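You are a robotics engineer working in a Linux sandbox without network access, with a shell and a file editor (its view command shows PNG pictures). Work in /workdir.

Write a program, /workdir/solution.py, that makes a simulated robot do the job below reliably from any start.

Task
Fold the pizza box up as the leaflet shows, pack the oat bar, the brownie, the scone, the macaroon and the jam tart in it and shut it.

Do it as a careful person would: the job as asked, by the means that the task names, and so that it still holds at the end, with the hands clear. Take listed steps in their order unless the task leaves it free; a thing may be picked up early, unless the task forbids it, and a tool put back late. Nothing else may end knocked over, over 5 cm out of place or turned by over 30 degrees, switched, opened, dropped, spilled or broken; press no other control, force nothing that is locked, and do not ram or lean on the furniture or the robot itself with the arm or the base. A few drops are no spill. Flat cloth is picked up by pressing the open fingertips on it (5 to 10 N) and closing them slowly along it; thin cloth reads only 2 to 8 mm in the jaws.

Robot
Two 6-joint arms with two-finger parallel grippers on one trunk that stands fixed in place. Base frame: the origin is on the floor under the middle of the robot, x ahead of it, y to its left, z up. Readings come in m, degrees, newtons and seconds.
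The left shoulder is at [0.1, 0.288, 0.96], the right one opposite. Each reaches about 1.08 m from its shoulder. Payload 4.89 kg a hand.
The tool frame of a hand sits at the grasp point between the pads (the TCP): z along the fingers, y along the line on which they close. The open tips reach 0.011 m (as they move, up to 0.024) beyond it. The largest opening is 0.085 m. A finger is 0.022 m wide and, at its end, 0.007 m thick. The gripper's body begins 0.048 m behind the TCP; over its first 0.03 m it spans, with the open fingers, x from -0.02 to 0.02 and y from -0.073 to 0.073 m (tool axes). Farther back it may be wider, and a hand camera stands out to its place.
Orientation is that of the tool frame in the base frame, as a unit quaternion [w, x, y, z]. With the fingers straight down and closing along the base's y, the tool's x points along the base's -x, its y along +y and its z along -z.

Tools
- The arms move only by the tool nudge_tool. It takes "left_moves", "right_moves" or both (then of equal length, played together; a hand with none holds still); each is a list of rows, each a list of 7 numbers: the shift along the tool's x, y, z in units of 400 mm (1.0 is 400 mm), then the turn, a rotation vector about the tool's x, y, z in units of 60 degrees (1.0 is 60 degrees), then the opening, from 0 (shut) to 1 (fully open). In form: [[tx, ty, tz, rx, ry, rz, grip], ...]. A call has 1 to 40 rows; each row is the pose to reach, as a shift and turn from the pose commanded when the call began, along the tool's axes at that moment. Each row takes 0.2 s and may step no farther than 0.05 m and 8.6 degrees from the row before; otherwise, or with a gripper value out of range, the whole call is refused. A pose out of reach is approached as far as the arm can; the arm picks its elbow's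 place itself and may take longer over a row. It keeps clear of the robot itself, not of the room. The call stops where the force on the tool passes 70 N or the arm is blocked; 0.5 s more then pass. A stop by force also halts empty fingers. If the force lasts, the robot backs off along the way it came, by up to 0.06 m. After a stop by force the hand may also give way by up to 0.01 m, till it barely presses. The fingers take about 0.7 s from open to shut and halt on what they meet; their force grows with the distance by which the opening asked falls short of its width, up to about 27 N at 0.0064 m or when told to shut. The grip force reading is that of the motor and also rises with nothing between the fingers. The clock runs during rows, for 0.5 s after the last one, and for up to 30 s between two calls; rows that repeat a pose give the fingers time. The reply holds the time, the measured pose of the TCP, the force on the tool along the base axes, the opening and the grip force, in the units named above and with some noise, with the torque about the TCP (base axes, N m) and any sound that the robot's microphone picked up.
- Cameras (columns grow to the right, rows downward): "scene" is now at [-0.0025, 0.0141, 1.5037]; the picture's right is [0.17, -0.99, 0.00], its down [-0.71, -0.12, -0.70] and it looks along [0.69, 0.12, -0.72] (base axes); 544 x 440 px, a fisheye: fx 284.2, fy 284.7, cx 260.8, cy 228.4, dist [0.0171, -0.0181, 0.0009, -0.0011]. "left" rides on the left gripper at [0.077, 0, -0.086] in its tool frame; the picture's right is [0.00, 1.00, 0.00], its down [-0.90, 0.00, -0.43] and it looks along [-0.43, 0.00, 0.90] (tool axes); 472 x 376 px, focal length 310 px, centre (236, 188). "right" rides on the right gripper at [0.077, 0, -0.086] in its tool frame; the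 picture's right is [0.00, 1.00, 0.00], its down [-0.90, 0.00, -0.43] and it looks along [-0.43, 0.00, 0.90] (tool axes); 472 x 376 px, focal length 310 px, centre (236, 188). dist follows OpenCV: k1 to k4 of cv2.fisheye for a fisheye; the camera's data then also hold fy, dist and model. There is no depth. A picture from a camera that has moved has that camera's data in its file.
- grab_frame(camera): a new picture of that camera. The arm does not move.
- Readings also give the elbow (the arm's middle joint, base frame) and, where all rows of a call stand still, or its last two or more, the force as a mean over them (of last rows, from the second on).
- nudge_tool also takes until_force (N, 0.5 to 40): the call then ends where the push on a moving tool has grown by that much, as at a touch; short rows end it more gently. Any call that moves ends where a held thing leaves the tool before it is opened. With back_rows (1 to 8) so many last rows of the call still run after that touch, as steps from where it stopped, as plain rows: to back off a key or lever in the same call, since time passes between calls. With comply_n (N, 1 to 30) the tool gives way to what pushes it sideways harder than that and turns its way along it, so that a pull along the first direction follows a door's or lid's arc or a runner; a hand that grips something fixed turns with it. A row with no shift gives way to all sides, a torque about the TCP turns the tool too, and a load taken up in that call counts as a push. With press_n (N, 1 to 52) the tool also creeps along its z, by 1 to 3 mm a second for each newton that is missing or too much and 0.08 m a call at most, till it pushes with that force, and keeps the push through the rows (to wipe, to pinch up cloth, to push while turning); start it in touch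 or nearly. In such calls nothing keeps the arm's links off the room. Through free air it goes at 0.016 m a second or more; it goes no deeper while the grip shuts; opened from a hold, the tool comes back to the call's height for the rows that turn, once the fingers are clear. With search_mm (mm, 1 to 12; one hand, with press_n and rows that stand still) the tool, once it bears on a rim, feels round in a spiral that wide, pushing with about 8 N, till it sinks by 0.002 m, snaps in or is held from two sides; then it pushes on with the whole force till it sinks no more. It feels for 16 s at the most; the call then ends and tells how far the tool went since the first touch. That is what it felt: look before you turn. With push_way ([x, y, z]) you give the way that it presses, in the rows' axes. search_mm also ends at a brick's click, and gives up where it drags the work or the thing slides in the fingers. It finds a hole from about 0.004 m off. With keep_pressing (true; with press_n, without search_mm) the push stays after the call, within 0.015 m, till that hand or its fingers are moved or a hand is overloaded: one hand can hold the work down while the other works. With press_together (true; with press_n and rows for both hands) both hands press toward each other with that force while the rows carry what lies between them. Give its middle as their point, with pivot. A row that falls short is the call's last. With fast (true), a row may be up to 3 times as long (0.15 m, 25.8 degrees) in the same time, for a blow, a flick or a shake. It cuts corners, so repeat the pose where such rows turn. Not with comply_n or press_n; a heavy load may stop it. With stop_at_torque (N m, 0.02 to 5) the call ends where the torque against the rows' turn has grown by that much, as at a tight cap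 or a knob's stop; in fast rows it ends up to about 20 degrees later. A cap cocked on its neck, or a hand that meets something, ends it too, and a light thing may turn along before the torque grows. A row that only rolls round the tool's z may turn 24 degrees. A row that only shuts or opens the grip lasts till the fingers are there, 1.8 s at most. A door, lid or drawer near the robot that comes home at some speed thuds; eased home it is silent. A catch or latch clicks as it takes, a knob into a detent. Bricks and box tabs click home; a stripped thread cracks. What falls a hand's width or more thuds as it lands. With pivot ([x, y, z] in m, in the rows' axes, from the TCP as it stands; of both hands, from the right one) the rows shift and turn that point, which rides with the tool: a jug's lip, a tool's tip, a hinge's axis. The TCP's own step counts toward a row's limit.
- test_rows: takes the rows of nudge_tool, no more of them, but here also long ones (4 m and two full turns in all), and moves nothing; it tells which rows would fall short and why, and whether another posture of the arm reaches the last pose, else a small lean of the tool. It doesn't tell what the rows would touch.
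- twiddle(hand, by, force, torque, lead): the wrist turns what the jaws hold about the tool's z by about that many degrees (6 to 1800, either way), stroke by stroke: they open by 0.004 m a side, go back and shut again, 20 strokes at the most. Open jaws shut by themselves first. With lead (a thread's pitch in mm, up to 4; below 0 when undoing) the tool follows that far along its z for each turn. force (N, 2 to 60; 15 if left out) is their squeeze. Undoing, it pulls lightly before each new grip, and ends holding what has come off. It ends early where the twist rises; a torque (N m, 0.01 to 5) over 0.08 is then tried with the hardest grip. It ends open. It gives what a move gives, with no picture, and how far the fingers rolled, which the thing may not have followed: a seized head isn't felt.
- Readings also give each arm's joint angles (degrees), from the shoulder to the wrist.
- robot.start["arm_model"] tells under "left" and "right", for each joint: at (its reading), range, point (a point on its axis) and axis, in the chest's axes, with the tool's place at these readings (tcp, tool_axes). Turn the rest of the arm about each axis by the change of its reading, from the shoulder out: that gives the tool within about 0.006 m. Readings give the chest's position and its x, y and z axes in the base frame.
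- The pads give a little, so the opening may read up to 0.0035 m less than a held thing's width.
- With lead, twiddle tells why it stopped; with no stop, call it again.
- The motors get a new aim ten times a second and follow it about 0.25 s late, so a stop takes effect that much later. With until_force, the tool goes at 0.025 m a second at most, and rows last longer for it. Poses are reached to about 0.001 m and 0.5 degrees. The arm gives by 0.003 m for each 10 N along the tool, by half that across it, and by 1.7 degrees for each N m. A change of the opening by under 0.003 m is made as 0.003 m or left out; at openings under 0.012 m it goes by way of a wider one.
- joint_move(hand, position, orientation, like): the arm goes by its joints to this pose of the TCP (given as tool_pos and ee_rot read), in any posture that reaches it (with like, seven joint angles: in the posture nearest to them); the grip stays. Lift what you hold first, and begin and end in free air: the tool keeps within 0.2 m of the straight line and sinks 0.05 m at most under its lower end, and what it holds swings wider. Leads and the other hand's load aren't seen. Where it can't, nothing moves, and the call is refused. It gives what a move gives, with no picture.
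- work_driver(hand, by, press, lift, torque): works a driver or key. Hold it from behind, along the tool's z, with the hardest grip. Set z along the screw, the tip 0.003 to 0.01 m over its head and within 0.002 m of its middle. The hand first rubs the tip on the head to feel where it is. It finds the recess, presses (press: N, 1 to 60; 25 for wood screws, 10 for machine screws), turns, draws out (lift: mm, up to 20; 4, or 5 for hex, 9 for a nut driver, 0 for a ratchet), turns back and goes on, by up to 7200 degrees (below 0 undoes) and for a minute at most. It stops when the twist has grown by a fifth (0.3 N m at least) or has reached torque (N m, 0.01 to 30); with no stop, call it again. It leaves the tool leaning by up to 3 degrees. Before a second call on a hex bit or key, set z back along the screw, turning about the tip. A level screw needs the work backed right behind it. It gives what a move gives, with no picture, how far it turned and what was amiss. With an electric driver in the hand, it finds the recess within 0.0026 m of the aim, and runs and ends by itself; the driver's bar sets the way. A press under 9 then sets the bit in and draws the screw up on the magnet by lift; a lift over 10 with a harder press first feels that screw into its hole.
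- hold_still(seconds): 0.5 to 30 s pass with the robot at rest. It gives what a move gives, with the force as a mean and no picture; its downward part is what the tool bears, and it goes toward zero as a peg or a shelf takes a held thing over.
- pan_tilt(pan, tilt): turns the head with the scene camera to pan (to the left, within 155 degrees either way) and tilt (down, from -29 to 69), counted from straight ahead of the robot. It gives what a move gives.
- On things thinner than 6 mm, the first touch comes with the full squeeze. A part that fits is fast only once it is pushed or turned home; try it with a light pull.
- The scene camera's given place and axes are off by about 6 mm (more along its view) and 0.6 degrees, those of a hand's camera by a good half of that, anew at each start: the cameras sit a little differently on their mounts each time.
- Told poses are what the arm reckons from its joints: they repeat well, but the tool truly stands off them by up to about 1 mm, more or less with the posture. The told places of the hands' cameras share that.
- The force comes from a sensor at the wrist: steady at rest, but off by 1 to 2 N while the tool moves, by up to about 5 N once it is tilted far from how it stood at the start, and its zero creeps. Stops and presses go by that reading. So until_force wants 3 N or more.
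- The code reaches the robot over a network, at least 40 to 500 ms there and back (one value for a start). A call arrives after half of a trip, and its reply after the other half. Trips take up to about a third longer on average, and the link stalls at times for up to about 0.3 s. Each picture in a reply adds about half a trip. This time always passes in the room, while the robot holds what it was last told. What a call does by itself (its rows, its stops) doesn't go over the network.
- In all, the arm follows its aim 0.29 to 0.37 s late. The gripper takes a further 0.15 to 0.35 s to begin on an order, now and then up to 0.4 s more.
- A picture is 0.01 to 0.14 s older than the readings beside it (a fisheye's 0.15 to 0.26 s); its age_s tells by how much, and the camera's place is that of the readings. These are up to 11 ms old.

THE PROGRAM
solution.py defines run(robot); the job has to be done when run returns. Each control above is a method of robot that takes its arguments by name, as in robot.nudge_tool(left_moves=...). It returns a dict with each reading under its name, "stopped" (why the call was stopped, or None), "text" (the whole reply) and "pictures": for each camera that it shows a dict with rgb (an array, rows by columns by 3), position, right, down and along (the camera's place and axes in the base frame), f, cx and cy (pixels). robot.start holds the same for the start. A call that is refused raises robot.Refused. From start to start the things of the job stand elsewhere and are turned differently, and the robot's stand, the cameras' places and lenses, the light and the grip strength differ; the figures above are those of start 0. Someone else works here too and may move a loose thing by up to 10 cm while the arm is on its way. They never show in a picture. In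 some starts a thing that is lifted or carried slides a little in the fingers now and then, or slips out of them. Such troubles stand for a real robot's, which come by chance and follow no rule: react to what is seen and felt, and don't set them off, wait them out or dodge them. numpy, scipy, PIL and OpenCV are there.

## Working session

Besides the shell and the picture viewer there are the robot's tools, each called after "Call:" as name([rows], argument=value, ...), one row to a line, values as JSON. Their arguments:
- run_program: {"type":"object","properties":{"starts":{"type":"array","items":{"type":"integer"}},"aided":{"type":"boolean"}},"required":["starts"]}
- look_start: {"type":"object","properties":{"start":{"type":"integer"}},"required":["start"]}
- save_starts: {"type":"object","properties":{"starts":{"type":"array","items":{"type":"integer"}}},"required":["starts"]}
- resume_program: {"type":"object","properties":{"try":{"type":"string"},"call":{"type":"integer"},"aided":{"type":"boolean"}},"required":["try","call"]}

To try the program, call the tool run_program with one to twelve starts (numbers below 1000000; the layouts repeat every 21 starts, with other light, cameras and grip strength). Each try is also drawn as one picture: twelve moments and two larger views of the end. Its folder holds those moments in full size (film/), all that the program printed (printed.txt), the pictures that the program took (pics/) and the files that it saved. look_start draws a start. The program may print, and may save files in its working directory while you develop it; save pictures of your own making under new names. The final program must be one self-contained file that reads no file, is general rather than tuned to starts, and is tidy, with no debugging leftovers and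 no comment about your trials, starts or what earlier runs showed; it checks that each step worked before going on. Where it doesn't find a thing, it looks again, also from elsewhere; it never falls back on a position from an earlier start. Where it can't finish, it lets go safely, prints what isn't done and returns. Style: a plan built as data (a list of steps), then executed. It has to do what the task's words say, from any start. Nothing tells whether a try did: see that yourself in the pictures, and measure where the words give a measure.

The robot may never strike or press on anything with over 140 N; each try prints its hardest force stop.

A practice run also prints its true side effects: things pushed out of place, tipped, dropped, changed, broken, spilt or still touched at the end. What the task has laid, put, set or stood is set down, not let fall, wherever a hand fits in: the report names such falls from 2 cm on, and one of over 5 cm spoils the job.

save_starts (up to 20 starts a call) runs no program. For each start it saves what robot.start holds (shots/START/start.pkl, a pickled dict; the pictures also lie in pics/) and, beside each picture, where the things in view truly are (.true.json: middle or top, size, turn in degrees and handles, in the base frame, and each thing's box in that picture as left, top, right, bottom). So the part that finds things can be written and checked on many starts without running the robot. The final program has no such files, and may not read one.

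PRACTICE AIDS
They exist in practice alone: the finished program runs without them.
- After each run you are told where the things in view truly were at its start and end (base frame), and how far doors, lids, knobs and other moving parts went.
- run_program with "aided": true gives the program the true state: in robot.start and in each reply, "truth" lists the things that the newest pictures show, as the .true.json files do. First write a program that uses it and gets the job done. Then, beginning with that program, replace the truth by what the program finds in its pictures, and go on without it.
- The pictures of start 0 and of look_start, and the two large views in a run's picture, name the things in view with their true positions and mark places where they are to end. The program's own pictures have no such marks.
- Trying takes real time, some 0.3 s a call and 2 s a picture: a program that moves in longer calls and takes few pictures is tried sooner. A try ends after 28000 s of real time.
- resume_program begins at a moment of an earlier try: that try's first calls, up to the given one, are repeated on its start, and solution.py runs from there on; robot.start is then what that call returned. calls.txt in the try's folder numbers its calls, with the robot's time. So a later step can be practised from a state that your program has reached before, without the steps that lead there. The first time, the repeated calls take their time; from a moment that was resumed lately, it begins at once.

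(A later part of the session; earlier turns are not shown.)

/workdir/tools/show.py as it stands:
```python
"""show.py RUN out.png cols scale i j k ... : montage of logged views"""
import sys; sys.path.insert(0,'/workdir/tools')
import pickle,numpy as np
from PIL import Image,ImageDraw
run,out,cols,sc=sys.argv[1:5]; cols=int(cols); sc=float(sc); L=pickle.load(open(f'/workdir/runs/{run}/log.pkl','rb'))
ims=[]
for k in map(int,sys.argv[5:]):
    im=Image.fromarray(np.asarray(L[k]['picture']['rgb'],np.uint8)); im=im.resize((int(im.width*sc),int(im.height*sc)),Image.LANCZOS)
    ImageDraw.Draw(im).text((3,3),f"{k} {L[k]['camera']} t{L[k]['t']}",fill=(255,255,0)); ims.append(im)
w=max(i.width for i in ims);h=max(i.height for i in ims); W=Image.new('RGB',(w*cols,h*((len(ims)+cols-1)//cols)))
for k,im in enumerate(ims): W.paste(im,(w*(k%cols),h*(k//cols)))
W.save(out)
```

```bash
cd /workdir; cat src/c_motion.py
```

```text
# ---------------------------------------------------------------- keeping clear

ROOMY = 0.02
CLEAR = 0.1                                   # height over the table at which a hand is free to travel
HIGH = 1.24                                   # height at which a hand hides nothing from the head
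TRUNK = Block(np.array([-0.13, 0, 0.3]), np.eye(3), np.array([0.3, 0.55, 0.5]))
CAMERA_PLACE = np.array([0.077, 0, -0.086])
CAMERA_AXES = np.stack([Y, unit([-0.9, 0, -0.43]), unit([-0.43, 0, 0.9])], 1)


class Option(NamedTuple):
    """One way to do a stroke: the hand, the choices made, their cost and the poses that the hand passes."""
    hand: str
    choice: tuple
    cost: float
    poses: list


def sweep(hand, poses):
    """The arm's balls at each pose; None if one is out of reach or the wrist would pass its limit."""
    rolls = []
    for pose in poses:
        rolls.append(roll_of(hand, pose))
        if rolls[-1] is None:
            return None
    if np.abs(np.unwrap(rolls, period=360)).max() > ROLL_LIMIT:
        return None
    return [balls(hand, pose) for pose in poses]


class Cell:
    """The robot together with what it knows of the table and the things on it."""

    def __init__(self, robot):
        self.rig = Rig(robot)
        self.mounts = {camera: np.zeros(8) for camera in (*HANDS, "scene")}
        self.whites = {camera: [] for camera in self.mounts}
        self.table = None
        self.fixtures = {}         # blocks that must not be touched
        self.carton = None
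        self.fresh = False         # whether the carton has been held, and left alone, since it was last seen
        self.holder = None         # the hand that presses the carton down
        self.berth = None          # how the carton was last slid, and where it then lay
        self.springs = []          # angles that its panels may spring to if the work on them is broken off
        self.unsure = []           # those that they may have sprung to by now
        self.pastries = {}         # where each pastry was last seen
        self.packed = {}           # place and turn in the box of those that are in it
        self.vacated = []          # the places from which those were taken
        self.doubt = 0.0           # how much chance weighs in a choice, so that another attempt goes another way
        self.chance = np.random.default_rng(0)

    @property
    def top(self):
        return self.table.corner[2]

    def carton_blocks(self):
        """The carton's panels as they should stand, and as they may have sprung wherever no hand is."""
        arms = np.vstack([self.body(hand) for hand in HANDS])
        sprung = [block for angles in self.unsure for block in self.carton.folded(angles).blocks()]
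        return self.carton.blocks() + [block for block in sprung if block_gap(arms, [block]) > 0.005]

    def room_gap(self, body, blocks=(), without=()):
        top = self.table.block((0, 0, -0.1), (self.table.depth, self.table.length, 0))
        fixtures = [block for name, block in self.fixtures.items() if name not in without]
        return min(block_gap(body[FINGER_BALLS:], [top]), block_gap(body, [*fixtures, *blocks]))

    def widen(self):
        """Keep farther from the walls and the trunk from now on."""
        for name, block in self.fixtures.items():
            if name not in ("board", "leaflet"):
                self.fixtures[name] = block._replace(rounding=min(block.rounding + 0.008, 0.024))

    def body(self, hand):
        pose = self.rig.aim[hand]
        for back in np.arange(0, 0.2, 0.01):
            body = balls(hand, pose.shifted(back * unit(SHOULDER[hand] - pose.p)))
            if body is not None:
                return body
        return hand_balls(pose.grip) * [0, 0, 0, 1] + [*pose.p, 0.1]

    # Routes

    def blend(self, hand, start, goal, vias):
        """Poses from start to goal by way of (share of the turn, place) points; None if out of reach."""
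        rolls = [roll_of(hand, start), roll_of(hand, goal)]
        if rolls[1] is None:
            return None
        if rolls[0] is None:
            rolls[0] = MIRROR[hand] * self.rig.reading[hand + "_joint angles"][-1]
        tilt = math.degrees(math.acos(np.clip(start.R[:, 2] @ goal.R[:, 2], -1, 1)))
        stops, poses = [(0.0, start.p), *vias, (1.0, goal.p)], []
        for (t0, p0), (t1, p1) in zip(stops, stops[1:]):
            count = math.ceil(max(np.linalg.norm(p1 - p0) / 0.035,
                                  (t1 - t0) * math.hypot(tilt, rolls[1] - rolls[0]) / 7, 1))
            for k in np.arange(1, count + 1) / count:
                t = t0 + (t1 - t0) * k
                poses.append(rolled_pose(hand, p0 + (p1 - p0) * k, unit(start.R[:, 2] * (1 - t) + goal.R[:, 2] * t),
                                         rolls[0] * (1 - t) + rolls[1] * t, goal.grip))
                if poses[-1] is None:
                    return None
        return poses

    def route(self, hand, goal):
        """The shortest way found that keeps clear of everything."""
        start, other, blocks = self.rig.aim[hand], self.body(OTHER[hand]), self.carton_blocks()

        def gap(pose):
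            body = balls(hand, pose)
            if body is None:
                return ROOMY
            return min(self.room_gap(body, blocks), ball_gap(body, other), body[:FINGER_BALLS, 2].min() - self.top - 0.02)

        wanted = min(ROOMY, gap(start) - 0.003, gap(goal) - 0.003)
        home = level(SHOULDER[hand] - (start.p + goal.p) / 2)
        chance, best, best_gap = self.chance, None, -1.0
        for size in (0, *np.linspace(0.03, 0.3, 300)):
            shares = np.sort(chance.choice([0, 0, 0.25, 0.5, 0.75, 1, 1], chance.integers(1, 4) if size else 0))
            vias = [(chance.choice([t, 0.5]) if len(shares) == 1 else t, start.p + (goal.p - start.p) * t
                     + size * (chance.uniform(0, 1) * Z + chance.uniform(-0.1, 1) * home
                               + chance.uniform(-1, 1) * cross(Z, home))) for t in shares]
            poses = self.blend(hand, start, goal, vias)
            if poses is None:
                continue
            least = 1.0
            for k in chance.permutation(len(poses)):
                least = min(least, gap(poses[k]))
                if least < min(best_gap, wanted):
                    break
            if least >= wanted:
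                return poses
            if least > best_gap:
                best, best_gap = poses, least
        return best if best_gap > 0.006 else None

    def join(self, hand, goal):
        """Go to a pose while the other hand stays where it is."""
        self.rig.settle(hand)
        poses = self.route(hand, goal)
        if poses is None:
            raise NoWay(f"there is no free way for the {hand} hand")
        self.rig.move(hand, poses, step=0.045)
        self.rig.settle(hand)

    def travel(self, hand, goal):
        if hand == self.holder:
            self.let_go()
        try:
            self.join(hand, goal)
        except NoWay:
            self.park(OTHER[hand])
            self.join(hand, goal)

    def park(self, hand, avoid=None, height=HIGH):
        """Take a hand back toward its shoulder, clear of the balls to avoid."""
        if hand == self.holder:
            self.let_go()
        self.rig.settle(hand)
        now = self.rig.aim[hand]
        avoid = self.body(OTHER[hand]) if avoid is None else np.vstack([avoid, self.body(OTHER[hand])])
        roll, places = np.clip(roll_of(hand, now) or 0, -120, 120), []
        for bearing in range(-75, 46, 15):
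            p = SHOULDER[hand] + 0.38 * swing(X, Y, bearing)[0]
            pose = rolled_pose(hand, np.array([p[0], p[1], height]), -Z, roll, now.grip)
            body = balls(hand, pose)
            places.append((2 * min(self.room_gap(body), 0.05) + min(ball_gap(body, avoid), 0.15)
                           - 0.0003 * abs(bearing - math.degrees(math.asin(self.table.inward[1]))), pose))
        for _, pose in sorted(places, key=lambda place: -place[0])[:2]:
            poses = self.route(hand, pose)
            if poses:
                self.rig.move(hand, poses, step=0.045)
                return True
        return False

    def make_way(self, hand, swept):
        """Clear the other hand out of the balls that this one will sweep."""
        if self.holder != OTHER[hand] and ball_gap(swept, self.body(OTHER[hand])) < 2 * ROOMY:
            self.park(OTHER[hand], swept, self.top + 0.3)

    def rise(self, hand):
        self.rig.shift(hand, max(self.top + CLEAR + 0.002 - self.rig.aim[hand].p[2], 0) * Z, step=0.03)

    def rank(self, options, blocks, without=()):
        """The options that can be done, best first, each with its score and the balls that it sweeps."""
        ranked = []
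        for option in options:
            bodies = sweep(option.hand, option.poses)
            if bodies is not None:
                gap = min(self.room_gap(body, blocks, without) for body in bodies)
                if gap > 0.001:
                    score = min(gap, ROOMY) - option.cost + self.chance.uniform(0, self.doubt)
                    ranked.append((score, option, np.vstack(bodies)))
        return sorted(ranked, key=lambda entry: -entry[0])

    def options(self, stroke, choices, hands=HANDS):
        """stroke(carton, *choice) gives a cost and poses."""
        made = [(choice, *stroke(self.carton, *choice)) for choice in itertools.product(*choices)]
        return [Option(hand, *entry) for hand in hands for entry in made]

    # Looking

    def view(self, camera):
        view = View(camera, self.rig.picture(camera), np.vstack([self.body(hand) for hand in HANDS]), self.mounts[camera])
        self.whites[camera].append(view.palest())
        view.white = np.median(self.whites[camera], 0)
        return view

    def foresee(self, hand, pose):
        """The view that a hand would have from a pose."""
        right, down, along = (pose.R @ CAMERA_AXES).T
        picture = {**self.rig.robot.start["pictures"][hand], "position": pose.p + pose.R @ CAMERA_PLACE,
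                   "right": right, "down": down, "along": along}
        arms = [balls(hand, pose), *([self.body(self.holder)] if self.holder else [])]
        return View(hand, picture, np.vstack(arms), np.zeros(8))

    def viewpoints(self, hands, target, distance, slant=0):
        """Poses that point a hand's camera at a target, about slant degrees off the vertical; the best first."""
        options = []
        for hand, (lean, veer), roll in itertools.product(
                hands, [(0, 0), *itertools.product((18, 36), (0, -50, 50))], range(0, 360, 30)):
            home = level(SHOULDER[hand] - target)
            R = axes(leaning(turn(Z, veer) @ home, lean), turn(Z, roll) @ home)
            along = R @ CAMERA_AXES[:, 2]
            pose = Pose(target - distance * along - R @ CAMERA_PLACE, R, 1.0)
            cost = 0.0004 * abs(math.degrees(math.acos(-along[2])) - slant) + 0.0001 * lean
            effort = 0.00004 * degrees_between(R, self.rig.aim[hand].R) + 0.01 * np.linalg.norm(pose.p - self.rig.aim[hand].p)
            options.append(Option(hand, (), cost + effort, [pose]))
        return [(score, option, body) for score, option, body in self.rank(options, self.carton_blocks())
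                if score + option.cost > 0.012 and (not self.holder or ball_gap(body, self.body(self.holder)) > ROOMY)]

    def telling(self, carton, view, marks):
        """Which marks have bare table behind them and run across the carton, and which run along it."""
        points, edge, _ = mark_places(carton, marks)
        behind = view.place + (points - view.place) * ((self.top - view.place[2]) / (points[:, 2:] - view.place[2]))
        depth, along, _ = self.table.local(behind).T
        bare = (depth > 0.015) & (along > 0.015) & (along < self.table.length - 0.015)
        for centre, R, half, rounding in self.fixtures.values():
            bare &= (np.abs((behind - centre) @ R)[:, :2] > half[:2] + rounding + 0.008).any(1)
        across, tipped = np.abs(edge @ carton.x) > 0.6, marks_of(marks, ["base"] if carton.angles["base"] else [])
        return bare & across & ~tipped, bare & ~across

    def best_views(self, hands, focus, slant=0, watch=()):
        """Viewpoints sorted by how much of the carton's contour they show, and how plainly the watched angles."""
        rated, bent = [], self.carton.folded({name: self.carton.angles[name] - 10 for other in watch for name in other})
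        for score, option, body in self.viewpoints(hands, self.carton.at(*focus), 0.33, slant)[:48 if watch else 24]:
            view = self.foresee(option.hand, option.poses[0])
            marks = contour(self.carton, view)
            across, along = self.telling(self.carton, view, marks)
            moved = ((contour_pixels(bent, view, marks) - contour_pixels(self.carton, view, marks)) * marks[:, 6:]).sum(1)
            plain = np.minimum(np.abs(moved[across | along]), 8).sum()
            rated.append((score + 0.0008 * min(across.sum(), 40) + 0.0005 * min(along.sum(), 60) + 0.0002 * min(plain, 150),
                          option, body))
        return sorted(rated, key=lambda entry: -entry[0])

    def agrees(self, carton, matches, loose=()):
        """Whether the marks that must show were found, leaving out the panels whose angles are in doubt."""
        for view, marks, hits in matches:
            firm = ~marks_of(marks, loose)
            for expected in self.telling(carton, view, marks):
                if hits[expected & firm].sum() < 0.5 * (expected & firm).sum() - 3:
                    return False
        return True

    def fit(self, view, watch):
        """Fit the carton to a view; watch lists other angles that panels may have. Returns whether it fits."""
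        loose = sorted({name for other in watch for name in other})
        play = {name: 3.0 for name, angle in self.carton.angles.items() if angle} | dict.fromkeys(loose, 7.0)
        best = (-1.0, None, None)
        for angles in [{}, *watch]:
            carton, matches = fit_carton(self.carton.folded(angles), [view], play)
            found = expected = 1
            for _, marks, hits in matches:
                bare = np.logical_or(*self.telling(carton, view, marks))
                found, expected = found + hits[bare].sum(), expected + bare.sum()
            if found / expected > best[0] + 0.04:
                best = (found / expected, carton, matches)
            if best[0] > 0.88:
                break
        _, carton, matches = best
        if not self.agrees(carton, matches, loose):
            return False
        self.carton = self.carton.placed(carton.centre, carton.yaw).folded({name: carton.angles[name] for name in loose})
        return True

    def look(self, hands=HANDS, focus=(0, 0), watch=(), slant=0):
        """Take a hand's camera over the carton and bring the carton's place and the watched angles up to date."""
        tried = []
        for _, option, body in self.best_views([hand for hand in hands if hand != self.holder], focus, slant, watch):
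            if any(degrees_between(R, option.poses[0].R) < 40 for R in tried):
                continue
            tried.append(option.poses[0].R)
            self.make_way(option.hand, body)
            self.travel(option.hand, option.poses[0])
            if self.fit(self.view(option.hand), watch):
                self.fresh = bool(self.holder)
                return
            if len(tried) == 2:
                break
        raise Failed("the carton is not seen where it should be")

    def glance(self, camera):
        """Make sure, from where a camera is, that the carton has not been moved since the last look."""
        view = self.view(camera)
        carton, matches = fit_carton(self.carton, [view], {n: 3.0 for n, angle in self.carton.angles.items() if angle})
        shift = np.linalg.norm(carton.centre - self.carton.centre)
        say("     glance", camera, self.agrees(carton, matches), round(shift, 4))
        if not self.agrees(carton, matches) or shift > (0.012 if camera == "scene" else 0.008):
            raise Failed("the carton has been moved")

    # Sharing the work between the hands

    def alone(self, stroke, choices, blocks=(), without=()):
        """Choose a one-handed stroke, clear the other hand out of its way and go to its first pose."""
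        self.let_go()
        ranked = self.rank(self.options(stroke, choices), blocks, without)
        if not ranked:
            raise OutOfReach("it is out of reach")
        _, option, swept = ranked[0]
        self.make_way(option.hand, swept)
        self.travel(option.hand, option.poses[0])
        return option

    def holds(self, hand, spots):
        """Ways to press the carton down with two fingertips at one of the spots."""
        for k, spot in enumerate(spots):
            point = self.carton.at(*spot, CARD)
            if self.table.local(point)[0] < 0.035:
                continue
            home = level(SHOULDER[hand] - point)
            for veer, lean, flip in itertools.product(range(-80, 81, 20), (12, 25, 35, 43), (1, -1)):
                toward = turn(Z, veer) @ home
                R = axes(leaning(toward, lean), flip * toward)
                p = point - R[:, 2] * tip_depth(0.5)
                p[2] = point[2] + tip_reach(R, -Z, 0.5)
                pose = Pose(p, R, 0.5)
                yield Option(hand, (), 0.001 * k + 0.00005 * abs(lean - 25), [pose.shifted(0.085 * Z), pose])

    def team(self, options, spots, moving, states):
        """Choose a stroke and a hold that keep clear of each other, and of the carton in the states that it passes."""
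        passed = [block for state in states for block in self.carton.folded(state).blocks()]
        strokes = self.rank(options, self.carton.blocks(without=moving))
        best = (-1.0, None, None, None)
        for hand in HANDS:
            own = [stroke for stroke in strokes if stroke[1].hand == hand]
            if not own:
                continue
            holds = self.rank(self.holds(OTHER[hand], spots), passed)
            if self.holder == OTHER[hand] and any(np.linalg.norm(self.carton.at(*spot) - self.held_at()) < 0.025
                                                  for spot in spots):
                body = self.body(self.holder)
                if block_gap(body, passed) > 0.004:
                    holds.insert(0, (min(block_gap(body, passed), ROOMY) + 0.012, None, body))
            for (score, option, swept), (hold_score, hold, body) in itertools.product(own, holds):
                if score + hold_score + 1.5 * ROOMY > best[0]:
                    gap = ball_gap(swept, body)
                    total = score + hold_score + 1.5 * min(gap, ROOMY)
                    if gap > 0.006 and total > best[0]:
                        best = (total, option, hold, body)
        if best[1] is None:
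            raise OutOfReach("the hands cannot both get at it")
        return best[1:]

    def hold(self, option, body):
        self.let_go()
        self.make_way(option.hand, body)
        self.travel(option.hand, option.poses[0])
        if self.rig.move(option.hand, [option.poses[1].shifted(0.004 * Z)], step=0.005, until_force=8):
            raise Failed("something is under the holding hand")
        self.holder = option.hand
        self.rig.press(self.holder, 40, keep_pressing=True)

    def together(self, stroke, choices, spots, moving, states):
        """Choose as team does, press the carton down, look at it and go to the stroke's first pose."""
        for _ in range(3):
            before = self.carton
            option, hold, body = self.team(self.options(stroke, choices), spots, moving, states)
            if hold:
                self.hold(hold, body)
            elif self.rig.force(self.holder)[2] < 25:
                self.rig.press(self.holder, 40, keep_pressing=True)
            if not self.fresh:
                self.look([option.hand], focus=(0, np.clip(spots[0][1], -0.16, 0)))
            if np.linalg.norm(self.carton.centre - before.centre) < 0.006 and abs(self.carton.yaw - before.yaw) < 2:
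                poses = stroke(self.carton, *option.choice)[1]
                self.travel(option.hand, poses[0])
                if self.holder:
                    self.fresh = False
                    self.springs = [{name: KEEPS * angle for name, angle in state.items()} for state in states]
                    return option.hand, option.choice, poses
        raise Failed("the carton does not stay where it is held")

    def held_at(self):
        pose = self.rig.aim[self.holder]
        return pose.p + pose.R[:, 2] * tip_depth(pose.grip)

    def let_go(self):
        hand, self.holder, self.fresh = self.holder, None, False
        if hand:
            self.rig.shift(hand, 0.035 * Z, step=0.012)
            self.rig.settle(hand)
            self.rise(hand)


# ---------------------------------------------------------------- getting one's bearings

def head_view(cell, point):
    cell.rig.take(cell.rig.robot.pan_tilt(pan=math.degrees(math.atan2(point[1], point[0])), tilt=45))
    return cell.view("scene")


def clear_view(cell, centre):
    """A head view of a place, after swinging in toward the middle any arm that hides what lies round it."""
    eye, points = head_view(cell, centre).place, grid(centre, X, (0.25, 0.25), 0.05)

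    def unhidden(body):
        return in_sight(eye, unit(centre - eye), points, body).mean()

    for hand in HANDS:
        now, other, fixtures = cell.rig.aim[hand], cell.body(OTHER[hand]), list(cell.fixtures.values())
        best = (unhidden(cell.body(hand)) + 0.1, [])
        for bearing in (15, 30):
            p = SHOULDER[hand] + 0.38 * swing(X, Y, MIRROR[hand] * bearing)[0]
            way = cell.blend(hand, now, rolled_pose(hand, np.array([p[0], p[1], HIGH]), -Z, 0, now.grip), [])
            bodies = [balls(hand, pose) for pose in way or ()]
            if bodies and all(min(ball_gap(body, other), block_gap(body, fixtures)) > ROOMY for body in bodies):
                best = max(best, (unhidden(bodies[-1]), way), key=lambda entry: entry[0])
        cell.rig.move(hand, best[1], step=0.045)
    return cell.view("scene")


def measure_room(cell, view):
    """The table, and what stands on it and may stand round it."""
    table = cell.table = find_table(view, cell.carton)
    length, depth = table.length, table.depth
    cell.fixtures = {
        "trunk": TRUNK,
        "left wall": table.block((-1.5, length + 0.002, -0.7), (1, length + 0.5, 1.2)),
        "right wall": table.block((-1.5, -0.5, -0.7), (1, -0.09, 1.2)),
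        "right post": table.block((-0.05, -0.5, -0.7), (1, 0, 1.2)),
        "back wall": table.block((depth, -0.5, -0.7), (1, length + 0.5, 1.2)),
        "leaflet": find_leaflet(view, cell.carton, table),
        "board": find_board(view, cell.carton, table),
    }


def feel_table(cell):
    """The table's height, from a touch on the carton's base."""
    def stroke(carton, veer, lean, flip):
        toward = turn(Z, veer) @ -carton.x
        R = axes(leaning(toward, lean), flip * toward)
        pose = Pose(carton.at(0, 0, CARD) + Z * tip_reach(R, -Z), R)
        return 0.0004 * lean, [pose.shifted(0.08 * Z), pose.shifted(0.012 * Z)]

    hand, _, _, poses = cell.alone(stroke, [(0, -60, 60), (0, 15, 30), (1, -1)])
    cell.rig.move(hand, poses[1:], step=0.02)
    if not cell.rig.shift(hand, -0.024 * Z, step=0.001, until_force=4):
        raise Failed("the table was not felt")
    height = cell.rig.tip_height(hand) - CARD
    cell.rise(hand)
    return height


def survey(cell):
    """Find the blank and the room with the head, then the blank's exact place and the cameras' with both hands."""
    for hand in HANDS:
        if cell.fixtures:
            cell.park(hand)
        else:
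            cell.rig.shift(hand, (HIGH - cell.rig.aim[hand].p[2]) * Z)
    found = []
    for pan in (-15, 25, -55, 60):
        ahead = Carton(0.7 * swing(X, Y, pan)[0] + TABLE_HEIGHT * Z, 0)
        found.append(search_carton(head_view(cell, ahead.centre), ahead, 0.45, np.arange(-180, 180, 5)))
        if found[-1][0] > 0.09:
            break
    guess = max(found, key=lambda entry: entry[0])[1]
    views = [clear_view(cell, guess.centre)]
    score, guess = search_carton(views[0], guess, 0.25, np.arange(-180, 180, 5))
    if score < 0.06:
        raise Failed("the blank was not found")
    cell.carton = fit_carton(guess, views, {})[0]
    measure_room(cell, views[0])
    for hand in sorted(HANDS, key=lambda hand: np.linalg.norm(SHOULDER[hand] - cell.carton.centre)):
        choices, taken = cell.best_views([hand], (0, -0.02), slant=15), []
        for _ in range(min(3, len(choices))):
            _, option, body = max(choices, key=lambda entry: entry[0] + 0.0005 * min(
                [degrees_between(R, entry[1].poses[0].R) for R in taken] + [130]))
            taken.append(option.poses[0].R)
            cell.make_way(hand, body)
            cell.travel(hand, option.poses[0])
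            views.append(cell.view(hand))
    cell.carton, matches = fit_carton(cell.carton, views, {}, cell.mounts, height_play=0.01)
    measure_room(cell, views[0])
    if not cell.agrees(cell.carton, matches[1:]):
        raise Failed("the views of the blank do not agree")
    centre = np.array([*cell.carton.centre[:2], feel_table(cell)])
    cell.carton = fit_carton(cell.carton.placed(centre, cell.carton.yaw), views, {}, cell.mounts)[0]
    measure_room(cell, views[0])
    for hand in HANDS:
        cell.rig.correct(hand, np.array([*cell.mounts[hand][6:], 0]))


def find_again(cell):
    """Lift both hands out of the head's view, search for the carton and look at it closely."""
    for hand in HANDS:
        cell.park(hand)
    view = clear_view(cell, cell.carton.centre)
    score, guess = max((search_carton(view, cell.carton.folded(angles), 0.16, np.arange(-40, 41, 4))
                        for angles in [{}, *cell.unsure]), key=lambda entry: entry[0])
    note("again", round(score, 3), guess.centre - cell.carton.centre, guess.yaw - cell.carton.yaw)
    if score > 0.05:
        cell.carton = guess.placed(fit_carton(guess, [view], {})[0].centre, guess.yaw)
    cell.look(watch=cell.unsure)
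    cell.unsure = []
```

```bash
cd /workdir; cat src/d_fold.py src/g_plan.py
```

```text
# ---------------------------------------------------------------- folding the tray

GIVE = 0.00036     # how far the arm yields sideways, in m for each N
TABS = 2           # on the inner wall; each clicks as it enters its slot
FLIPS = (1, -1)


def finger_axes(out, outward, sideways, flip):
    """Tool axes that turn the shut fingers' narrow side toward a crease, and their cost."""
    z = -Z - out * math.tan(math.radians(outward)) - cross(Z, out) * math.tan(math.radians(sideways))
    return axes(z, flip * out), 0.0004 * abs(outward) + 0.0003 * abs(sideways)


def lift_edge(cell, name, alongs, spots, to=55):
    """Pry a flat panel off the table: push on its edge toward the crease and take it up by friction."""
    rig, length = cell.rig, PANELS[name].length

    def stroke(carton, along, *lean):
        crease, out, _ = carton.crease(name, along)
        R, cost = finger_axes(out, *lean)
        sideways = cross(Z, out)
        edge = crease + out * length - Z * CARD / 2 - sideways * (R[:, 2] @ sideways) * tip_depth(0)
        pose = Pose(edge + out * tip_reach(R, -out) + Z * tip_reach(R, -Z), R)
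        beside, lifted = pose.shifted(0.008 * out), pose.shifted(length * (swing(out, Z, to)[0] - out))
        return 2 * cost + 0.001 * alongs.index(along), [beside.shifted(0.08 * Z), beside, lifted]

    hand, _, poses = cell.together(stroke, [alongs, (0, -8, 5), (0, -12, 12, -24, 24, -34, 34), FLIPS], spots,
                                   with_children(name), [{name: to}])
    out = cell.carton.crease(name)[1]

    def along_arc(start, radius, angles, **options):
        rig.move(hand, [start.shifted(radius * (swing(out, Z, a)[0] - out)) for a in angles], **options)
        return (rig.force(hand) - idle) @ swing(out, Z, angles[-1])[0]

    for below in (0.005, 0.0, 0.005, 0.0):
        rig.move(hand, [poses[1].shifted(0.006 * Z)], step=0.025)
        if rig.shift(hand, -0.011 * Z, step=0.001, until_force=4):
            rig.shift(hand, 0.0004 * Z, dwell=1)
        else:
            rig.shift(hand, (0.005 - below) * Z, dwell=1)
        idle = rig.force(hand)
        if not rig.shift(hand, -0.016 * out, step=0.001, until_force=4):
            raise Failed(f"the edge of the {name} was not felt")
        rig.shift(hand, -13 * GIVE * out - 0.0012 * Z, step=0.002, dwell=2)
        push = (rig.force(hand) - idle) @ out
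        rig.shift(hand, -(17 - push) * GIVE * out, step=0.002, dwell=2)
        start = rig.aim[hand]
        radius = length - (rig.place(hand) - start.p) @ out
        borne = along_arc(start, radius, (5, 11, 18, 25), dwell=1)
        note("pried", name, hand, round(push, 1), round(borne, 1))
        if borne > 3:
            more = max(14 - borne, 0) * GIVE
            borne = along_arc(start.shifted(-more * out), radius - more, np.linspace(30, to, 6), dwell=7)
            note("lifted", round(borne, 1))
        rig.shift(hand, 0.025 * out + 0.005 * Z, step=0.02)
        rig.trail[hand].clear()
        if borne > 3:
            cell.rise(hand)
            cell.carton = cell.carton.folded({name: 20})
            return
        rig.settle(hand)
    raise Failed(f"the {name} did not come up with the finger")


def behind_panel(R, crease, out, length, angle, lap, table):
    """The pose in which the shut fingers bear on the outer face of a panel that stands at this angle."""
    away, face = swing(out, Z, angle)
    up, along = -R[:, 2], cross(Z, out)
    up = unit(up - along * (up @ along))
    point = crease + length * away - face * CARD / 2 - lap * (up if up @ face > 0 else away)
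    corners = tip_corners(R)
    p = point - corners[np.argmax(corners @ (face - out if angle < 90 else face))]
    p -= along * ((p + R[:, 2] * tip_depth(0) - crease) @ along)
    p[2] = max(p[2], table + CARD / 2 + tip_reach(R, -Z))
    return Pose(p, R)


def push_over(cell, name, alongs, spots, to):
    """Push a lifted panel well past the upright and keep it there, so that it springs back to about upright."""
    rig, begin = cell.rig, np.clip(cell.carton.angles[name] - 12, 8, 45)

    def arc(carton, along, R, angles):
        crease, out, _ = carton.crease(name, along)
        return [behind_panel(R, crease, out, PANELS[name].length, a, 0.01, cell.top) for a in angles]

    def stroke(carton, along, *lean):
        out = carton.crease(name)[1]
        R, cost = finger_axes(out, *lean)
        poses = arc(carton, along, R, (begin, 60, 90, 115, to))
        first = poses[0].shifted(0.008 * out)
        return cost + 0.001 * alongs.index(along), [first.shifted(0.075 * Z), first, *poses, poses[2].shifted(0.05 * Z)]

    hand, (along, *_), poses = cell.together(stroke, [alongs, (0, -12, 15, 28), (0, -15, 15, -28, 28), FLIPS], spots,
                                             with_children(name), either(name, 60, 90, 115, to))
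    idle = rig.force(hand)
    rig.move(hand, [poses[1], *arc(cell.carton, along, poses[0].R, np.arange(to, begin, -5)[::-1])], step=0.02, dwell=1)
    borne = np.linalg.norm(rig.force(hand) - idle)
    note("pushed", name, hand, round(borne, 1))
    probe(cell)
    rig.wait(9)
    rig.move(hand, arc(cell.carton, along, poses[0].R, np.arange(to, 69, -8)), step=0.025)
    cell.rise(hand)
    cell.carton = cell.carton.folded({name: KEEPS * (to - 4) if borne > 1.8 else 0})


def fold_up(cell, name, alongs, spots, rest, least):
    """Fold a panel that lies on the table so that it comes to rest at an angle, and no lower than least."""
    to = 4 + rest / KEEPS
    for _ in range(3):
        if cell.carton.angles[name] < 12:
            lift_edge(cell, name, alongs, spots)
        push_over(cell, name, alongs, spots, to)
        cell.look(focus=(0, np.clip(spots[0][1], -0.16, 0)), watch=either(name, 68, 50, 20, 0))
        if cell.carton.angles[name] > least:
            return
        to = min(to + min(rest - cell.carton.angles[name], 4) / KEEPS, 166)
    raise Failed(f"the {name} does not stay up")


def fold_ear(cell, name, spots, to):
    """Pinch an ear from above and turn it about its crease."""
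    rig, side, now = cell.rig, PANELS[name].parent, cell.carton.angles[name]

    def pinch(carton, angle, flip, lean, grip=0.0, over=0.0):
        upright = carton.folded({side: np.clip(carton.angles[side], 86, 89.5)})
        crease, out, inner = upright.crease(name)
        up, away = upright.plate(side)[2], swing(out, inner, angle)[0]
        wrist = swing(up, away, lean)[0]
        return Pose(crease + 0.038 * away + (0.013 + over) * up + tip_depth(0) * wrist, axes(-wrist, flip * away), grip)

    def stroke(carton, *grasp):
        return 0.0008 * abs(grasp[1]), [pinch(carton, now, *grasp, 0.55, 0.045), pinch(carton, now, *grasp, 0.55),
                                        *(pinch(carton, a, *grasp) for a in (45, 80, 115, to)),
                                        pinch(carton, 92, *grasp, 0.25, 0.045)]

    hand, grasp, poses = cell.together(stroke, [FLIPS, (0, -8, 8, -16, 16)], spots, with_children(side),
                                       either(name, now, 90, to))
    if rig.move(hand, [poses[1]], step=0.005, until_force=6):
        raise Failed(f"the fingers came down on the {name}")
    rig.grip(hand, 0)
    if not 0.001 < rig.width(hand) < 0.006:
        raise Failed(f"the {name} is not between the fingers")
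    rig.move(hand, [pinch(cell.carton, a, *grasp) for a in np.linspace(now, to, 20)])
    note("ear", name, hand, rig.width(hand), rig.force(hand))
    probe(cell)
    rig.wait(9)
    held = 0.001 < rig.width(hand) < 0.006
    rig.move(hand, [pinch(cell.carton, a, *grasp) for a in np.linspace(to, 92, 9)])
    rig.grip(hand, 0.25)
    rig.move(hand, [poses[-1]], step=0.025)
    if not held:
        raise Failed(f"the {name} slipped out of the fingers")
    cell.carton = cell.carton.folded({name: KEEPS * to})


def wall_state(wall, roll):
    return {"front wall": wall, "wall top": roll / 3, "inner wall": roll * 2 / 3}


FRONT = [*with_children("front wall"), "near front ear", "far front ear"]


def raise_front(cell, spots):
    """Get under the inner wall, stand the front wall up against the ears and start the roll."""
    rig = cell.rig
    states = [(0, 16), (10, 20), (20, 22), (35, 24), (50, 25), (65, 25), (80, 25), (90, 30), (91, 50), (91, 70), (91, 90)]
    if cell.carton.angles["inner wall"] < 12:
        lift_edge(cell, "inner wall", (0,), spots)

    def arc(carton, R):
        return [behind_panel(R, carton.folded(wall_state(wall, roll)).crease("inner wall")[0], carton.y,
                             PANELS["inner wall"].length, wall + roll, 0.012, cell.top) for wall, roll in states]

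    def stroke(carton, outward, *lean):
        R, cost = finger_axes(carton.y, outward, *lean)
        poses = arc(carton, R)
        first = poses[0].shifted(0.012 * carton.y)
        return cost - 0.0008 * outward, [first.shifted(0.08 * Z), first, *poses[::2], poses[-1].shifted(0.06 * Z)]

    hand, _, poses = cell.together(stroke, [(22, 10), (0, -15, 15, -28, 28), FLIPS], spots, FRONT,
                                   [wall_state(*state) for state in states[::3]])
    way, idle = arc(cell.carton, poses[0].R), rig.force(hand)
    rig.move(hand, [poses[1]], step=0.025)
    rig.move(hand, way, step=0.006, dwell=1)
    borne = np.linalg.norm(rig.force(hand) - idle)
    note("front", hand, round(borne, 1))
    probe(cell)
    rig.move(hand, [*way[-2:3:-1], way[4].shifted(0.02 * cell.carton.y + 0.03 * Z)], step=0.02)
    cell.rise(hand)
    if borne < 2:
        raise Failed("the front wall was not felt")
    cell.carton = cell.carton.folded(wall_state(49, 36))


def top_press(carton, x, lean, back, roll):
    """A push down on the top of the front wall with the shut fingertips."""
    R = axes(turn(carton.x, back) @ leaning(carton.x, lean), turn(Z, roll) @ carton.y)
    corners = tip_corners(R)
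    lowest = corners[corners[:, 2] < corners[:, 2].min() + 0.004].mean(0)
    pose = Pose(carton.at(x, 0.092, 0.05) - lowest * [1, 1, 0] + Z * tip_reach(R, -Z), R)
    return 0.0001 * abs(lean) + 0.0004 * abs(back) + 0.002 * (roll % 180 > 0), [pose.shifted(0.05 * Z), pose]


def roll_wall(cell, spots):
    """Roll the inner wall over with one finger while the other backs the front wall, squeeze it and click it home."""
    rig, wide = cell.rig, 0.47

    def astride(carton, R, x, y, z, grip):
        """Fingers on both sides of the front wall, the outer pad at y and the tips at height z."""
        tips = carton.at(x, y - grip * STROKE / 2, z)
        return Pose(tips - carton.x * (R[:, 2] @ carton.x) * tip_depth(grip) + Z * tip_reach(R, -Z, grip), R, grip)

    def on_inner_wall(carton, R, x, wall, roll):
        point, _, away, face = carton.folded(wall_state(wall, roll)).plate("inner wall")
        touch = point + 0.032 * away - face * CARD / 2 - carton.centre
        return astride(carton, R, x, touch @ carton.y + 0.007 + wide * STROKE, touch[2], wide)

    def presses(hand, pinch):
        """The other hand's pushes on the wall's top that keep clear of this hand's pinch."""
        body = balls(hand, pinch)
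        gaps = [(score, option, ball_gap(swept, body)) for score, option, swept in tops[OTHER[hand]] if body is not None]
        return sorted(((score + 1.5 * min(gap, ROOMY), option) for score, option, gap in gaps if gap > 0.005),
                      key=lambda entry: -entry[0])

    def stroke(carton, x, lean, flip):
        R = axes(leaning(carton.x, lean), flip * carton.x)
        first = on_inner_wall(carton, R, x, 35, 36).shifted(0.015 * carton.y)
        pinch = astride(carton, R, x, 0.099, 0.013, 0.14)
        helped = [presses(hand, pinch) for hand in HANDS if roll_of(hand, pinch) is not None]
        cost = 0.0005 * abs(lean) - min((found[0][0] if found else -1 for found in helped), default=-1)
        return cost, [first.shifted(0.04 * Z), first, on_inner_wall(carton, R, x, 90, 70),
                      astride(carton, R, x, 0.0995, 0.026, wide), pinch]

    places = [x for x in (-0.07, -0.048, 0.048, 0.07) if cell.table.local(cell.carton.at(x, 0.09))[0] > 0.005]
    tops = {hand: cell.rank(cell.options(top_press, [places, (0, -15, 15, -28, 28, -40, 40), (0, -10, 10), (0, 90, 180, 270)],
                                         [hand]), []) for hand in HANDS}
    hand, (x, _, _), poses = cell.together(stroke, [(0.04, 0.02, -0.02), (0, -12, 12), FLIPS], spots, FRONT,
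                                           [wall_state(86, roll) for roll in (62, 110)])
    carton, R, helpers = cell.carton, poses[0].R, presses(hand, poses[-1])
    if not helpers:
        raise Failed("the other hand cannot get at the wall's top")
    raising = [on_inner_wall(carton, R, x, *state) for state in ((45, 42), (55, 50), (70, 55), (85, 60), (90, 70))]
    rig.move(hand, [poses[1], *raising], step=0.008)
    rig.move(hand, [astride(carton, R, x, 0.0995, z, wide) for z in (0.055, 0.026)], step=0.003, dwell=2)
    rig.move(hand, [astride(carton, R, x, 0.099, 0.026, grip) for grip in np.linspace(wide, 0.14, 22)], dwell=4)
    rig.move(hand, [poses[-1]], step=0.004)
    rig.grip(hand, 0)
    note("rolled", hand, x, rig.width(hand), rig.force(hand))
    probe(cell)
    cell.carton = carton.folded(wall_state(90, 180))
    try:
        if not 0.007 < rig.width(hand) < 0.012:
            raise Failed("the inner wall did not roll over")
        click_home(cell, hand, helpers[0][1].choice)
    except Failed:
        if rig.clicks < TABS:
            cell.carton = carton.folded(wall_state(51, 100))
            raise
    finally:
        rig.grip(hand, 0.4)
        cell.rise(hand)
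    walls = ("near side", "far side", "near front ear", "far front ear", *with_children("front wall"))
    cell.carton = carton.folded(dict.fromkeys(walls, 90.0))


def click_home(cell, pinching, choice):
    """Push the top of the pinched front wall down, and ease the pinch, until its tabs are in their slots."""
    rig, hand = cell.rig, OTHER[pinching]
    above, pose = top_press(cell.carton, *choice)[1]
    cell.let_go()
    cell.join(hand, above)
    rig.move(hand, [pose.shifted(0.008 * Z)], step=0.02)
    try:
        for grip, newtons in ((0, 30), (0, 50), (0.125, 52), (0.125, 15), (0, 52), (0.125, 52)):
            rig.grip(pinching, grip, dwell=2)
            if grip and rig.clicks >= TABS:
                break
            rig.press(hand, newtons, keep_pressing=True)
            note("top", grip, newtons, rig.place(hand)[2] - pose.p[2], rig.width(pinching), rig.clicks)
    finally:
        rig.shift(hand, 0.05 * Z, step=0.015)
    if rig.clicks < TABS:
        raise Failed("the tabs did not click home")


def seat_wall(cell):
    """Push the locked front wall down in its middle, so that the tabs go all the way in."""
    rig = cell.rig
    cell.look()
    hand, _, _, (_, pose) = cell.alone(top_press, [[0], (0, -15, 15, -28, 28), [0], (0, 90, 180, 270)])
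    cell.glance(hand)
    rig.move(hand, [pose.shifted(0.008 * Z)], step=0.02)
    rig.press(hand, 45)
    height = rig.place(hand)[2] - pose.p[2]
    note("seated", hand, height, rig.force(hand))
    cell.rise(hand)
    if abs(height - 0.002) > 0.004:
        raise Failed("the wall's top was not felt at its height")


# ---------------------------------------------------------------- the plan

class Step(NamedTuple):
    says: str
    action: object
    arguments: tuple = ()


AT_EDGE = 0.058     # from the table's edge to the base's middle while the lid has to overhang
BASE = [(0, 0), (0, 0.025), (0, -0.025), (0.02, 0.045), (0.02, -0.045), (-0.02, 0.045), (-0.02, -0.045)]
BASE_BACK = [(0, -0.02), (0, -0.04), (0.025, -0.035), (-0.02, -0.035), (0, 0)]
BASE_FRONT = [(0, 0.02), (0, 0.04), (0.025, 0.035), (-0.02, 0.035), (0, 0)]
LID = [(0, -0.23), (0.02, -0.23), (0, -0.19), (-0.02, -0.2), (0, -0.27)]

PLAN = [
    Step("find the blank", survey),
    Step("fold the near side up", fold_up, ("near side", (-0.05, 0, 0.05, -0.07), [(0.02, 0.02), (0.04, 0), *BASE], 81, 75)),
    Step("draw the blank to the table's edge", slide, ("near side", AT_EDGE, 0.245, 0.04, 0.39)),
    Step("fold the far side up", fold_up, ("far side", (0.05, 0, -0.05), [(-0.018, -0.02), (-0.018, 0.02), *BASE], 81, 75)),
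    Step("fold the far front ear in", fold_ear, ("far front ear", BASE_BACK, 147)),
    Step("fold the near front ear in", fold_ear, ("near front ear", BASE_BACK, 147)),
    Step("fold the near back ear in", fold_ear, ("near back ear", BASE_FRONT, 153)),
    Step("fold the far back ear in", fold_ear, ("far back ear", BASE_FRONT, 153)),
    Step("stand the front wall up", raise_front, (BASE_BACK,)),
    Step("roll the front wall over its ears and lock it", roll_wall, (BASE_BACK,)),
    Step("push the locked wall all the way down", seat_wall),
    Step("bring the lid within reach of both hands", slide, ("front wall", AT_EDGE, 0.13, 0.13)),
    Step("fold the back wall up", raise_lid, (BASE_FRONT, 1)),
    Step("lay the lid on the table", lay_lid, (BASE_FRONT,)),
    Step("fold the near wing up", fold_up, ("near wing", (0.012, 0.05, -0.025, -0.05), LID, 90.5, 86.5)),
    Step("fold the far wing up", fold_up, ("far wing", (-0.012, -0.05, 0.025, 0.05), LID, 90.5, 86.5)),
    Step("fold the flap up", fold_up, ("flap", (0, 0.025), LID, 71, 64)),
    Step("raise the lid", raise_lid, (BASE_FRONT, 9)),
    Step("push the box fully onto the table", slide, ("front wall", 0.11, 0.14, 0.13)),
    *(Step(f"pack the {name}", pack, (name,)) for name in PASTRIES),
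    Step("see that all five are in the box", count_pastries),
    Step("shut the lid", shut_lid),
    Step("take the hands away", clear_hands),
]
ATTEMPTS = 5


def withdraw(cell):
    """Take both hands out of whatever they are at, the holding one last."""
    for hand in sorted(HANDS, key=lambda hand: hand == cell.holder) if cell.table else ():
        try:
            if hand == cell.holder:
                cell.let_go()
            cell.rig.back_out(hand, cell.top + CLEAR)
        except Failed as trouble:
            print(f"while backing out, {trouble}")


def carry_out(cell, step):
    cell.springs = []
    for attempt in range(ATTEMPTS):
        cell.doubt = 0.003 * attempt
        try:
            if attempt and step.action is not survey:
                find_again(cell)
            if step.action not in (slide, clear_hands) and adrift(cell, 0.03):
                slide(cell, *cell.berth[0])
            step.action(cell, *step.arguments)
            return True
        except (Failed, cell.rig.robot.Refused) as trouble:
            print(f"{step.says}: {trouble}")
            if isinstance(trouble, Blocked):
                cell.widen()
            cell.unsure = cell.springs
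            withdraw(cell)
    return False


def run(robot):
    cell = Cell(robot)
    for done, step in enumerate(PLAN):
        if not carry_out(cell, step):
            print("Not done:", "; ".join(rest.says for rest in PLAN[done:]))
            return
    print("The box is folded, packed and shut.")
```

```bash
cd /workdir; sed -n 470,560p runs/058_start439/calls.txt | cut -c1-220; cat show.py; cat src/dev.py
```

```text
470 1123.7 s nudge_tool
471 1127.8 s nudge_tool
472 1130.0 s nudge_tool
473 1131.4 s nudge_tool
474 1132.4 s hold_still
475 1139.2 s nudge_tool
476 1140.4 s hold_still
477 1140.4 s grab_frame
478 1141.7 s hold_still
479 1142.8 s nudge_tool
480 1147.0 s nudge_tool
481 1148.8 s nudge_tool
482 1150.5 s nudge_tool
483 1152.5 s nudge_tool
484 1153.7 s hold_still
485 1153.7 s grab_frame
486 1156.5 s nudge_tool
487 1157.7 s hold_still
488 1157.8 s grab_frame
489 1159.7 s nudge_tool
490 1160.8 s hold_still
491 1160.9 s grab_frame
492 1164.5 s nudge_tool
493 1165.7 s hold_still
494 1165.8 s grab_frame
495 1169.1 s nudge_tool
496 1170.3 s hold_still
497 1170.4 s grab_frame
498 1173.6 s nudge_tool
499 1174.8 s hold_still
500 1174.9 s grab_frame
501 1178.1 s nudge_tool
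502 1179.3 s hold_still
503 1179.4 s grab_frame
504 1188.6 s nudge_tool
505 1190.0 s nudge_tool
506 1191.2 s hold_still
507 1191.2 s grab_frame
508 1200.5 s nudge_tool
509 1202.7 s nudge_tool
510 1203.8 s hold_still
511 1203.9 s grab_frame
512 1207.1 s nudge_tool
513 1208.2 s hold_still
514 1208.3 s grab_frame
515 1210.8 s nudge_tool
516 1212.0 s hold_still
517 1212.1 s grab_frame
518 1214.6 s nudge_tool
519 1215.8 s hold_still
520 1215.9 s grab_frame
521 1217.9 s nudge_tool
522 1219.1 s hold_still
523 1219.2 s grab_frame
524 1222.4 s nudge_tool
525 1223.5 s hold_still
526 1223.6 s grab_frame
527 1226.2 s nudge_tool
528 1227.4 s hold_still
529 1227.5 s grab_frame
530 1233.0 s nudge_tool
531 1233.9 s nudge_tool
532 1235.0 s pan_tilt
533 1236.2 s hold_still
534 1236.2 s grab_frame
535 1237.5 s hold_still
536 1237.5 s grab_frame
537 1241.6 s nudge_tool
538 1242.8 s hold_still
539 1242.8 s grab_frame
540 1244.0 s pan_tilt
541 1245.2 s hold_still
542 1245.3 s grab_frame
543 1248.2 s nudge_tool
544 1249.3 s hold_still
545 1249.4 s grab_frame
546 1252.5 s nudge_tool
547 1253.7 s hold_still
548 1254.0 s grab_frame
549 1257.2 s nudge_tool
550 1258.4 s hold_still
551 1258.4 s grab_frame
552 1261.9 s nudge_tool
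553 1263.1 s hold_still
554 1263.2 s grab_frame
555 1272.4 s nudge_tool
556 1274.8 s nudge_tool
557 1276.1 s hold_still
558 1276.2 s grab_frame
559 1285.5 s nudge_tool
560 1287.7 s nudge_tool


# ---- development aids
NAMES={n:'pizza box '+n.replace('near wing','right lid wing').replace('far wing','left lid wing').replace('near','right').replace('far','left').replace('flap','lid flap') for n in PANELS if n!='base'}
SHORT={n:''.join(w[0] for w in n.split()) for n in NAMES}; SHORT.update({'far wing':'fwg','near wing':'nwg','flap':'flap','lid':'lid'})
SEEN={}; LOG=[]; TRUTH={}
def note(*a): say('   #',*[np.round(x,4) if isinstance(x,(np.ndarray,float)) else x for x in a])
def say(*a): TRACE.append(' '.join(map(str,a)))
def truth_of(cell,r):
    T={t['name']:t for t in r.get('truth',[])}; TRUTH.update(T)
    ch={SHORT[n]:round(T[k]['now']) for n,k in NAMES.items() if k in T and abs(T[k]['now']-SEEN.get(n,0))>(0.6 if STEP[0].startswith('shut') else 1.5)}
    SEEN.update({n:T[k]['now'] for n,k in NAMES.items() if k in T and SHORT[n] in ch})
    if ch: say('     true',ch)
    return T
def true_pose(T):
    M={'pizza box':('centre',0,0),'pizza box right side':('pivot',-0.0915,0),'pizza box left side':('pivot',0.0915,0),'pizza box front wall':('pivot',0,0.0965),'pizza box back wall':('pivot',0,-0.0965)}
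    A=np.array([v[1:] for k,v in M.items() if k in T]); B=np.array([T[k][v[0]][:2] for k,v in M.items() if k in T])
    if len(A)<2: return None
    a,b=A-A.mean(0),B-B.mean(0); psi=math.degrees(math.atan2((a[:,0]*b[:,1]-a[:,1]*b[:,0]).sum(),(a*b).sum()))
    return B.mean(0)-turn(Z,psi)[:2,:2]@A.mean(0),psi
VAR=[0]
def variant(k): return (VAR[0]>>k)&1
def probe(cell,cam=None):
    if cam: cell.view(cam)
def probe_pastries(cell,found):
    T=getattr(cell,'T',{})
    say('     spot',len(LOG)-1,{n:(((p.foot-[*T[n]['centre'][:2],T[n]['foot_top_z'][0]])*1000).round().tolist() if n in T else '?') for n,p in found.items()},'missed',[n for n in PASTRIES if n in T and n not in found])
def _view(self,camera):
    self.rig.wait(0.6); r=self.rig.robot.grab_frame(camera=camera); self.T=truth_of(self,r)
    v=View(camera,r['pictures'][camera],np.vstack([self.body(h) for h in HANDS]),self.mounts[camera])
    self.whites[camera].append(v.palest()); v.white=np.median(self.whites[camera],0)
    LOG.append(dict(camera=camera,picture=r['pictures'][camera],arms=v.arms,mount=self.mounts[camera].copy(),truth=self.T,step=STEP[0],t=self.rig.reading.get('t'),
                    carton=self.carton and (self.carton.centre,self.carton.yaw,dict(self.carton.angles)),table=self.table and tuple(self.table),fixtures={k:tuple(b) for k,b in self.fixtures.items()},
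                    pastries={k:tuple(b) for k,b in self.pastries.items()},packed=dict(self.packed),aim={h:tuple(p) for h,p in self.rig.aim.items()}))
    return v
Cell.view=_view
def error(cell):
    tp=true_pose(getattr(cell,'T',{}))
    return '' if tp is None else 'err %s %.1f'%(((cell.carton.centre[:2]-tp[0])*1000).round(1),cell.carton.yaw-tp[1])
_fit=Cell.fit
def fit_logged(self,view,watch):
    c=self.carton; ok=_fit(self,view,watch); LOG[-1]['watch']=watch
    say('     look',len(LOG)-1,view.name,'ok' if ok else 'BAD','moved',((self.carton.centre-c.centre)*1000).round(1)[:2],error(self),{SHORT[n]:round(self.carton.angles[n]) for o in watch for n in o} or '')
    return ok
Cell.fit=fit_logged
STEP=['']; SNAPS={}; TRACE=[]; COUNT=[0]; RESUME=None; ONLY=None
class Proxy:
    def __init__(s,robot): s._r=robot; s.start=dict(robot.start); s.Refused=robot.Refused
    def __getattr__(s,name):
        def call(**k):
            import inspect
            r=getattr(s._r,name)(**k); COUNT[0]+=1
            h=[h for h in HANDS if h+'_moves' in k]; f=lambda v,n=4:np.round(np.array(v,float),n).tolist()
            who='<'.join(x.function for x in inspect.stack(0)[1:6] if x.function not in('move','shift','carry_out','run'))
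            line=f"{COUNT[0]} {r.get('t','')} {name if not h else h[0]} {who}"
            if h and name!='test_rows':
                h=h[0]; o={a:b for a,b in k.items() if 'moves' not in a and a!='push_way'}
                line+=f" n{len(k[h+'_moves'])} {o or ''} p{f(r[h+'_tool_pos'])} F{f(r[h+'_force'],1)} w{r[h+'_gripper_width']} g{r[h+'_finger_force']} oF{f(r[OTHER[h]+'_force'],0)} {r['stopped'] or ''} {[l for l in r['text'].splitlines() if l.startswith('heard') or 'short' in l or 'reach' in l] or ''}"
            TRACE.append(line); return r
        return call
def snapshot(cell):
    d={k:v for k,v in cell.__dict__.items() if k not in('rig','T','carton','table','fixtures','pastries')}
    d.update(carton=cell.carton and (cell.carton.centre,cell.carton.yaw,dict(cell.carton.angles)),table=cell.table and tuple(cell.table),fixtures={k:tuple(b) for k,b in cell.fixtures.items()},pastries={k:tuple(b) for k,b in cell.pastries.items()},aim={h:tuple(p) for h,p in cell.rig.aim.items()},offset=cell.rig.offset,call=COUNT[0])
    import copy; return copy.deepcopy(d)
def restore(cell,d):
    d=dict(d); COUNT[0]=d.pop('call'); aim=d.pop('aim',None); d.pop('step',None)
    cell.rig.offset=d.pop('offset',cell.rig.offset); d['mounts']={k:np.r_[v,0,0][:8] for k,v in d['mounts'].items()}
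    if aim: cell.rig.aim={h:Pose(*p) for h,p in aim.items()}
    d.update(carton=Carton(*d['carton']),table=Table(*d['table']),fixtures={k:Block(*b) for k,b in d['fixtures'].items()},pastries={k:Pastry(*b) for k,b in d['pastries'].items()})
    cell.__dict__.update(d)
_carry_out=carry_out
def carry_out(cell,step):
    global RESUME
    if RESUME:
        if step.says!=RESUME['step']: return True
        restore(cell,RESUME); RESUME=None
    if STEP[0] and STEP[0]==ONLY: SNAPS[step.says]=snapshot(cell); raise SystemExit
    SNAPS[step.says]=snapshot(cell); TRACE.append('== '+step.says)
    STEP[0]=step.says; ok=_carry_out(cell,step)
    if step.action is survey and ok:
        say('    #',error(cell),'top %.4f'%cell.top,'table',cell.table.corner[:2].round(3),round(cell.table.length,3),round(cell.table.depth,3),{h[0]:(o[:2]*1000).round(1).tolist() for h,o in cell.rig.offset.items()})
    return ok
_run=run
_print=print
def print(*a): say('!!',*a); _print(*a)
def run(robot):
    import pickle
    robot=Proxy(robot); VAR[0]=int(np.asarray(robot.start['pictures']['left']['rgb'],np.int64).sum()%4) if not RESUME else 3; say('variant',VAR[0])
    if RESUME: robot.start['pictures']={h:dict(rgb=np.zeros((376,472,3),np.uint8),**RESUME['lens'][h]) for h in HANDS}
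    lens={h:{k:v for k,v in robot.start['pictures'][h].items() if k!='rgb'} for h in HANDS}
    try: _run(robot)
    except SystemExit: pass
    finally:
        with open('log.pkl','wb') as f: pickle.dump(LOG,f)
        with open('snaps.pkl','wb') as f: pickle.dump({k:{**v,'lens':lens} for k,v in SNAPS.items()},f)
        with open('trace.txt','w') as f: f.write('\n'.join(TRACE)+'\n')cat: show.py: No such file or directory
```

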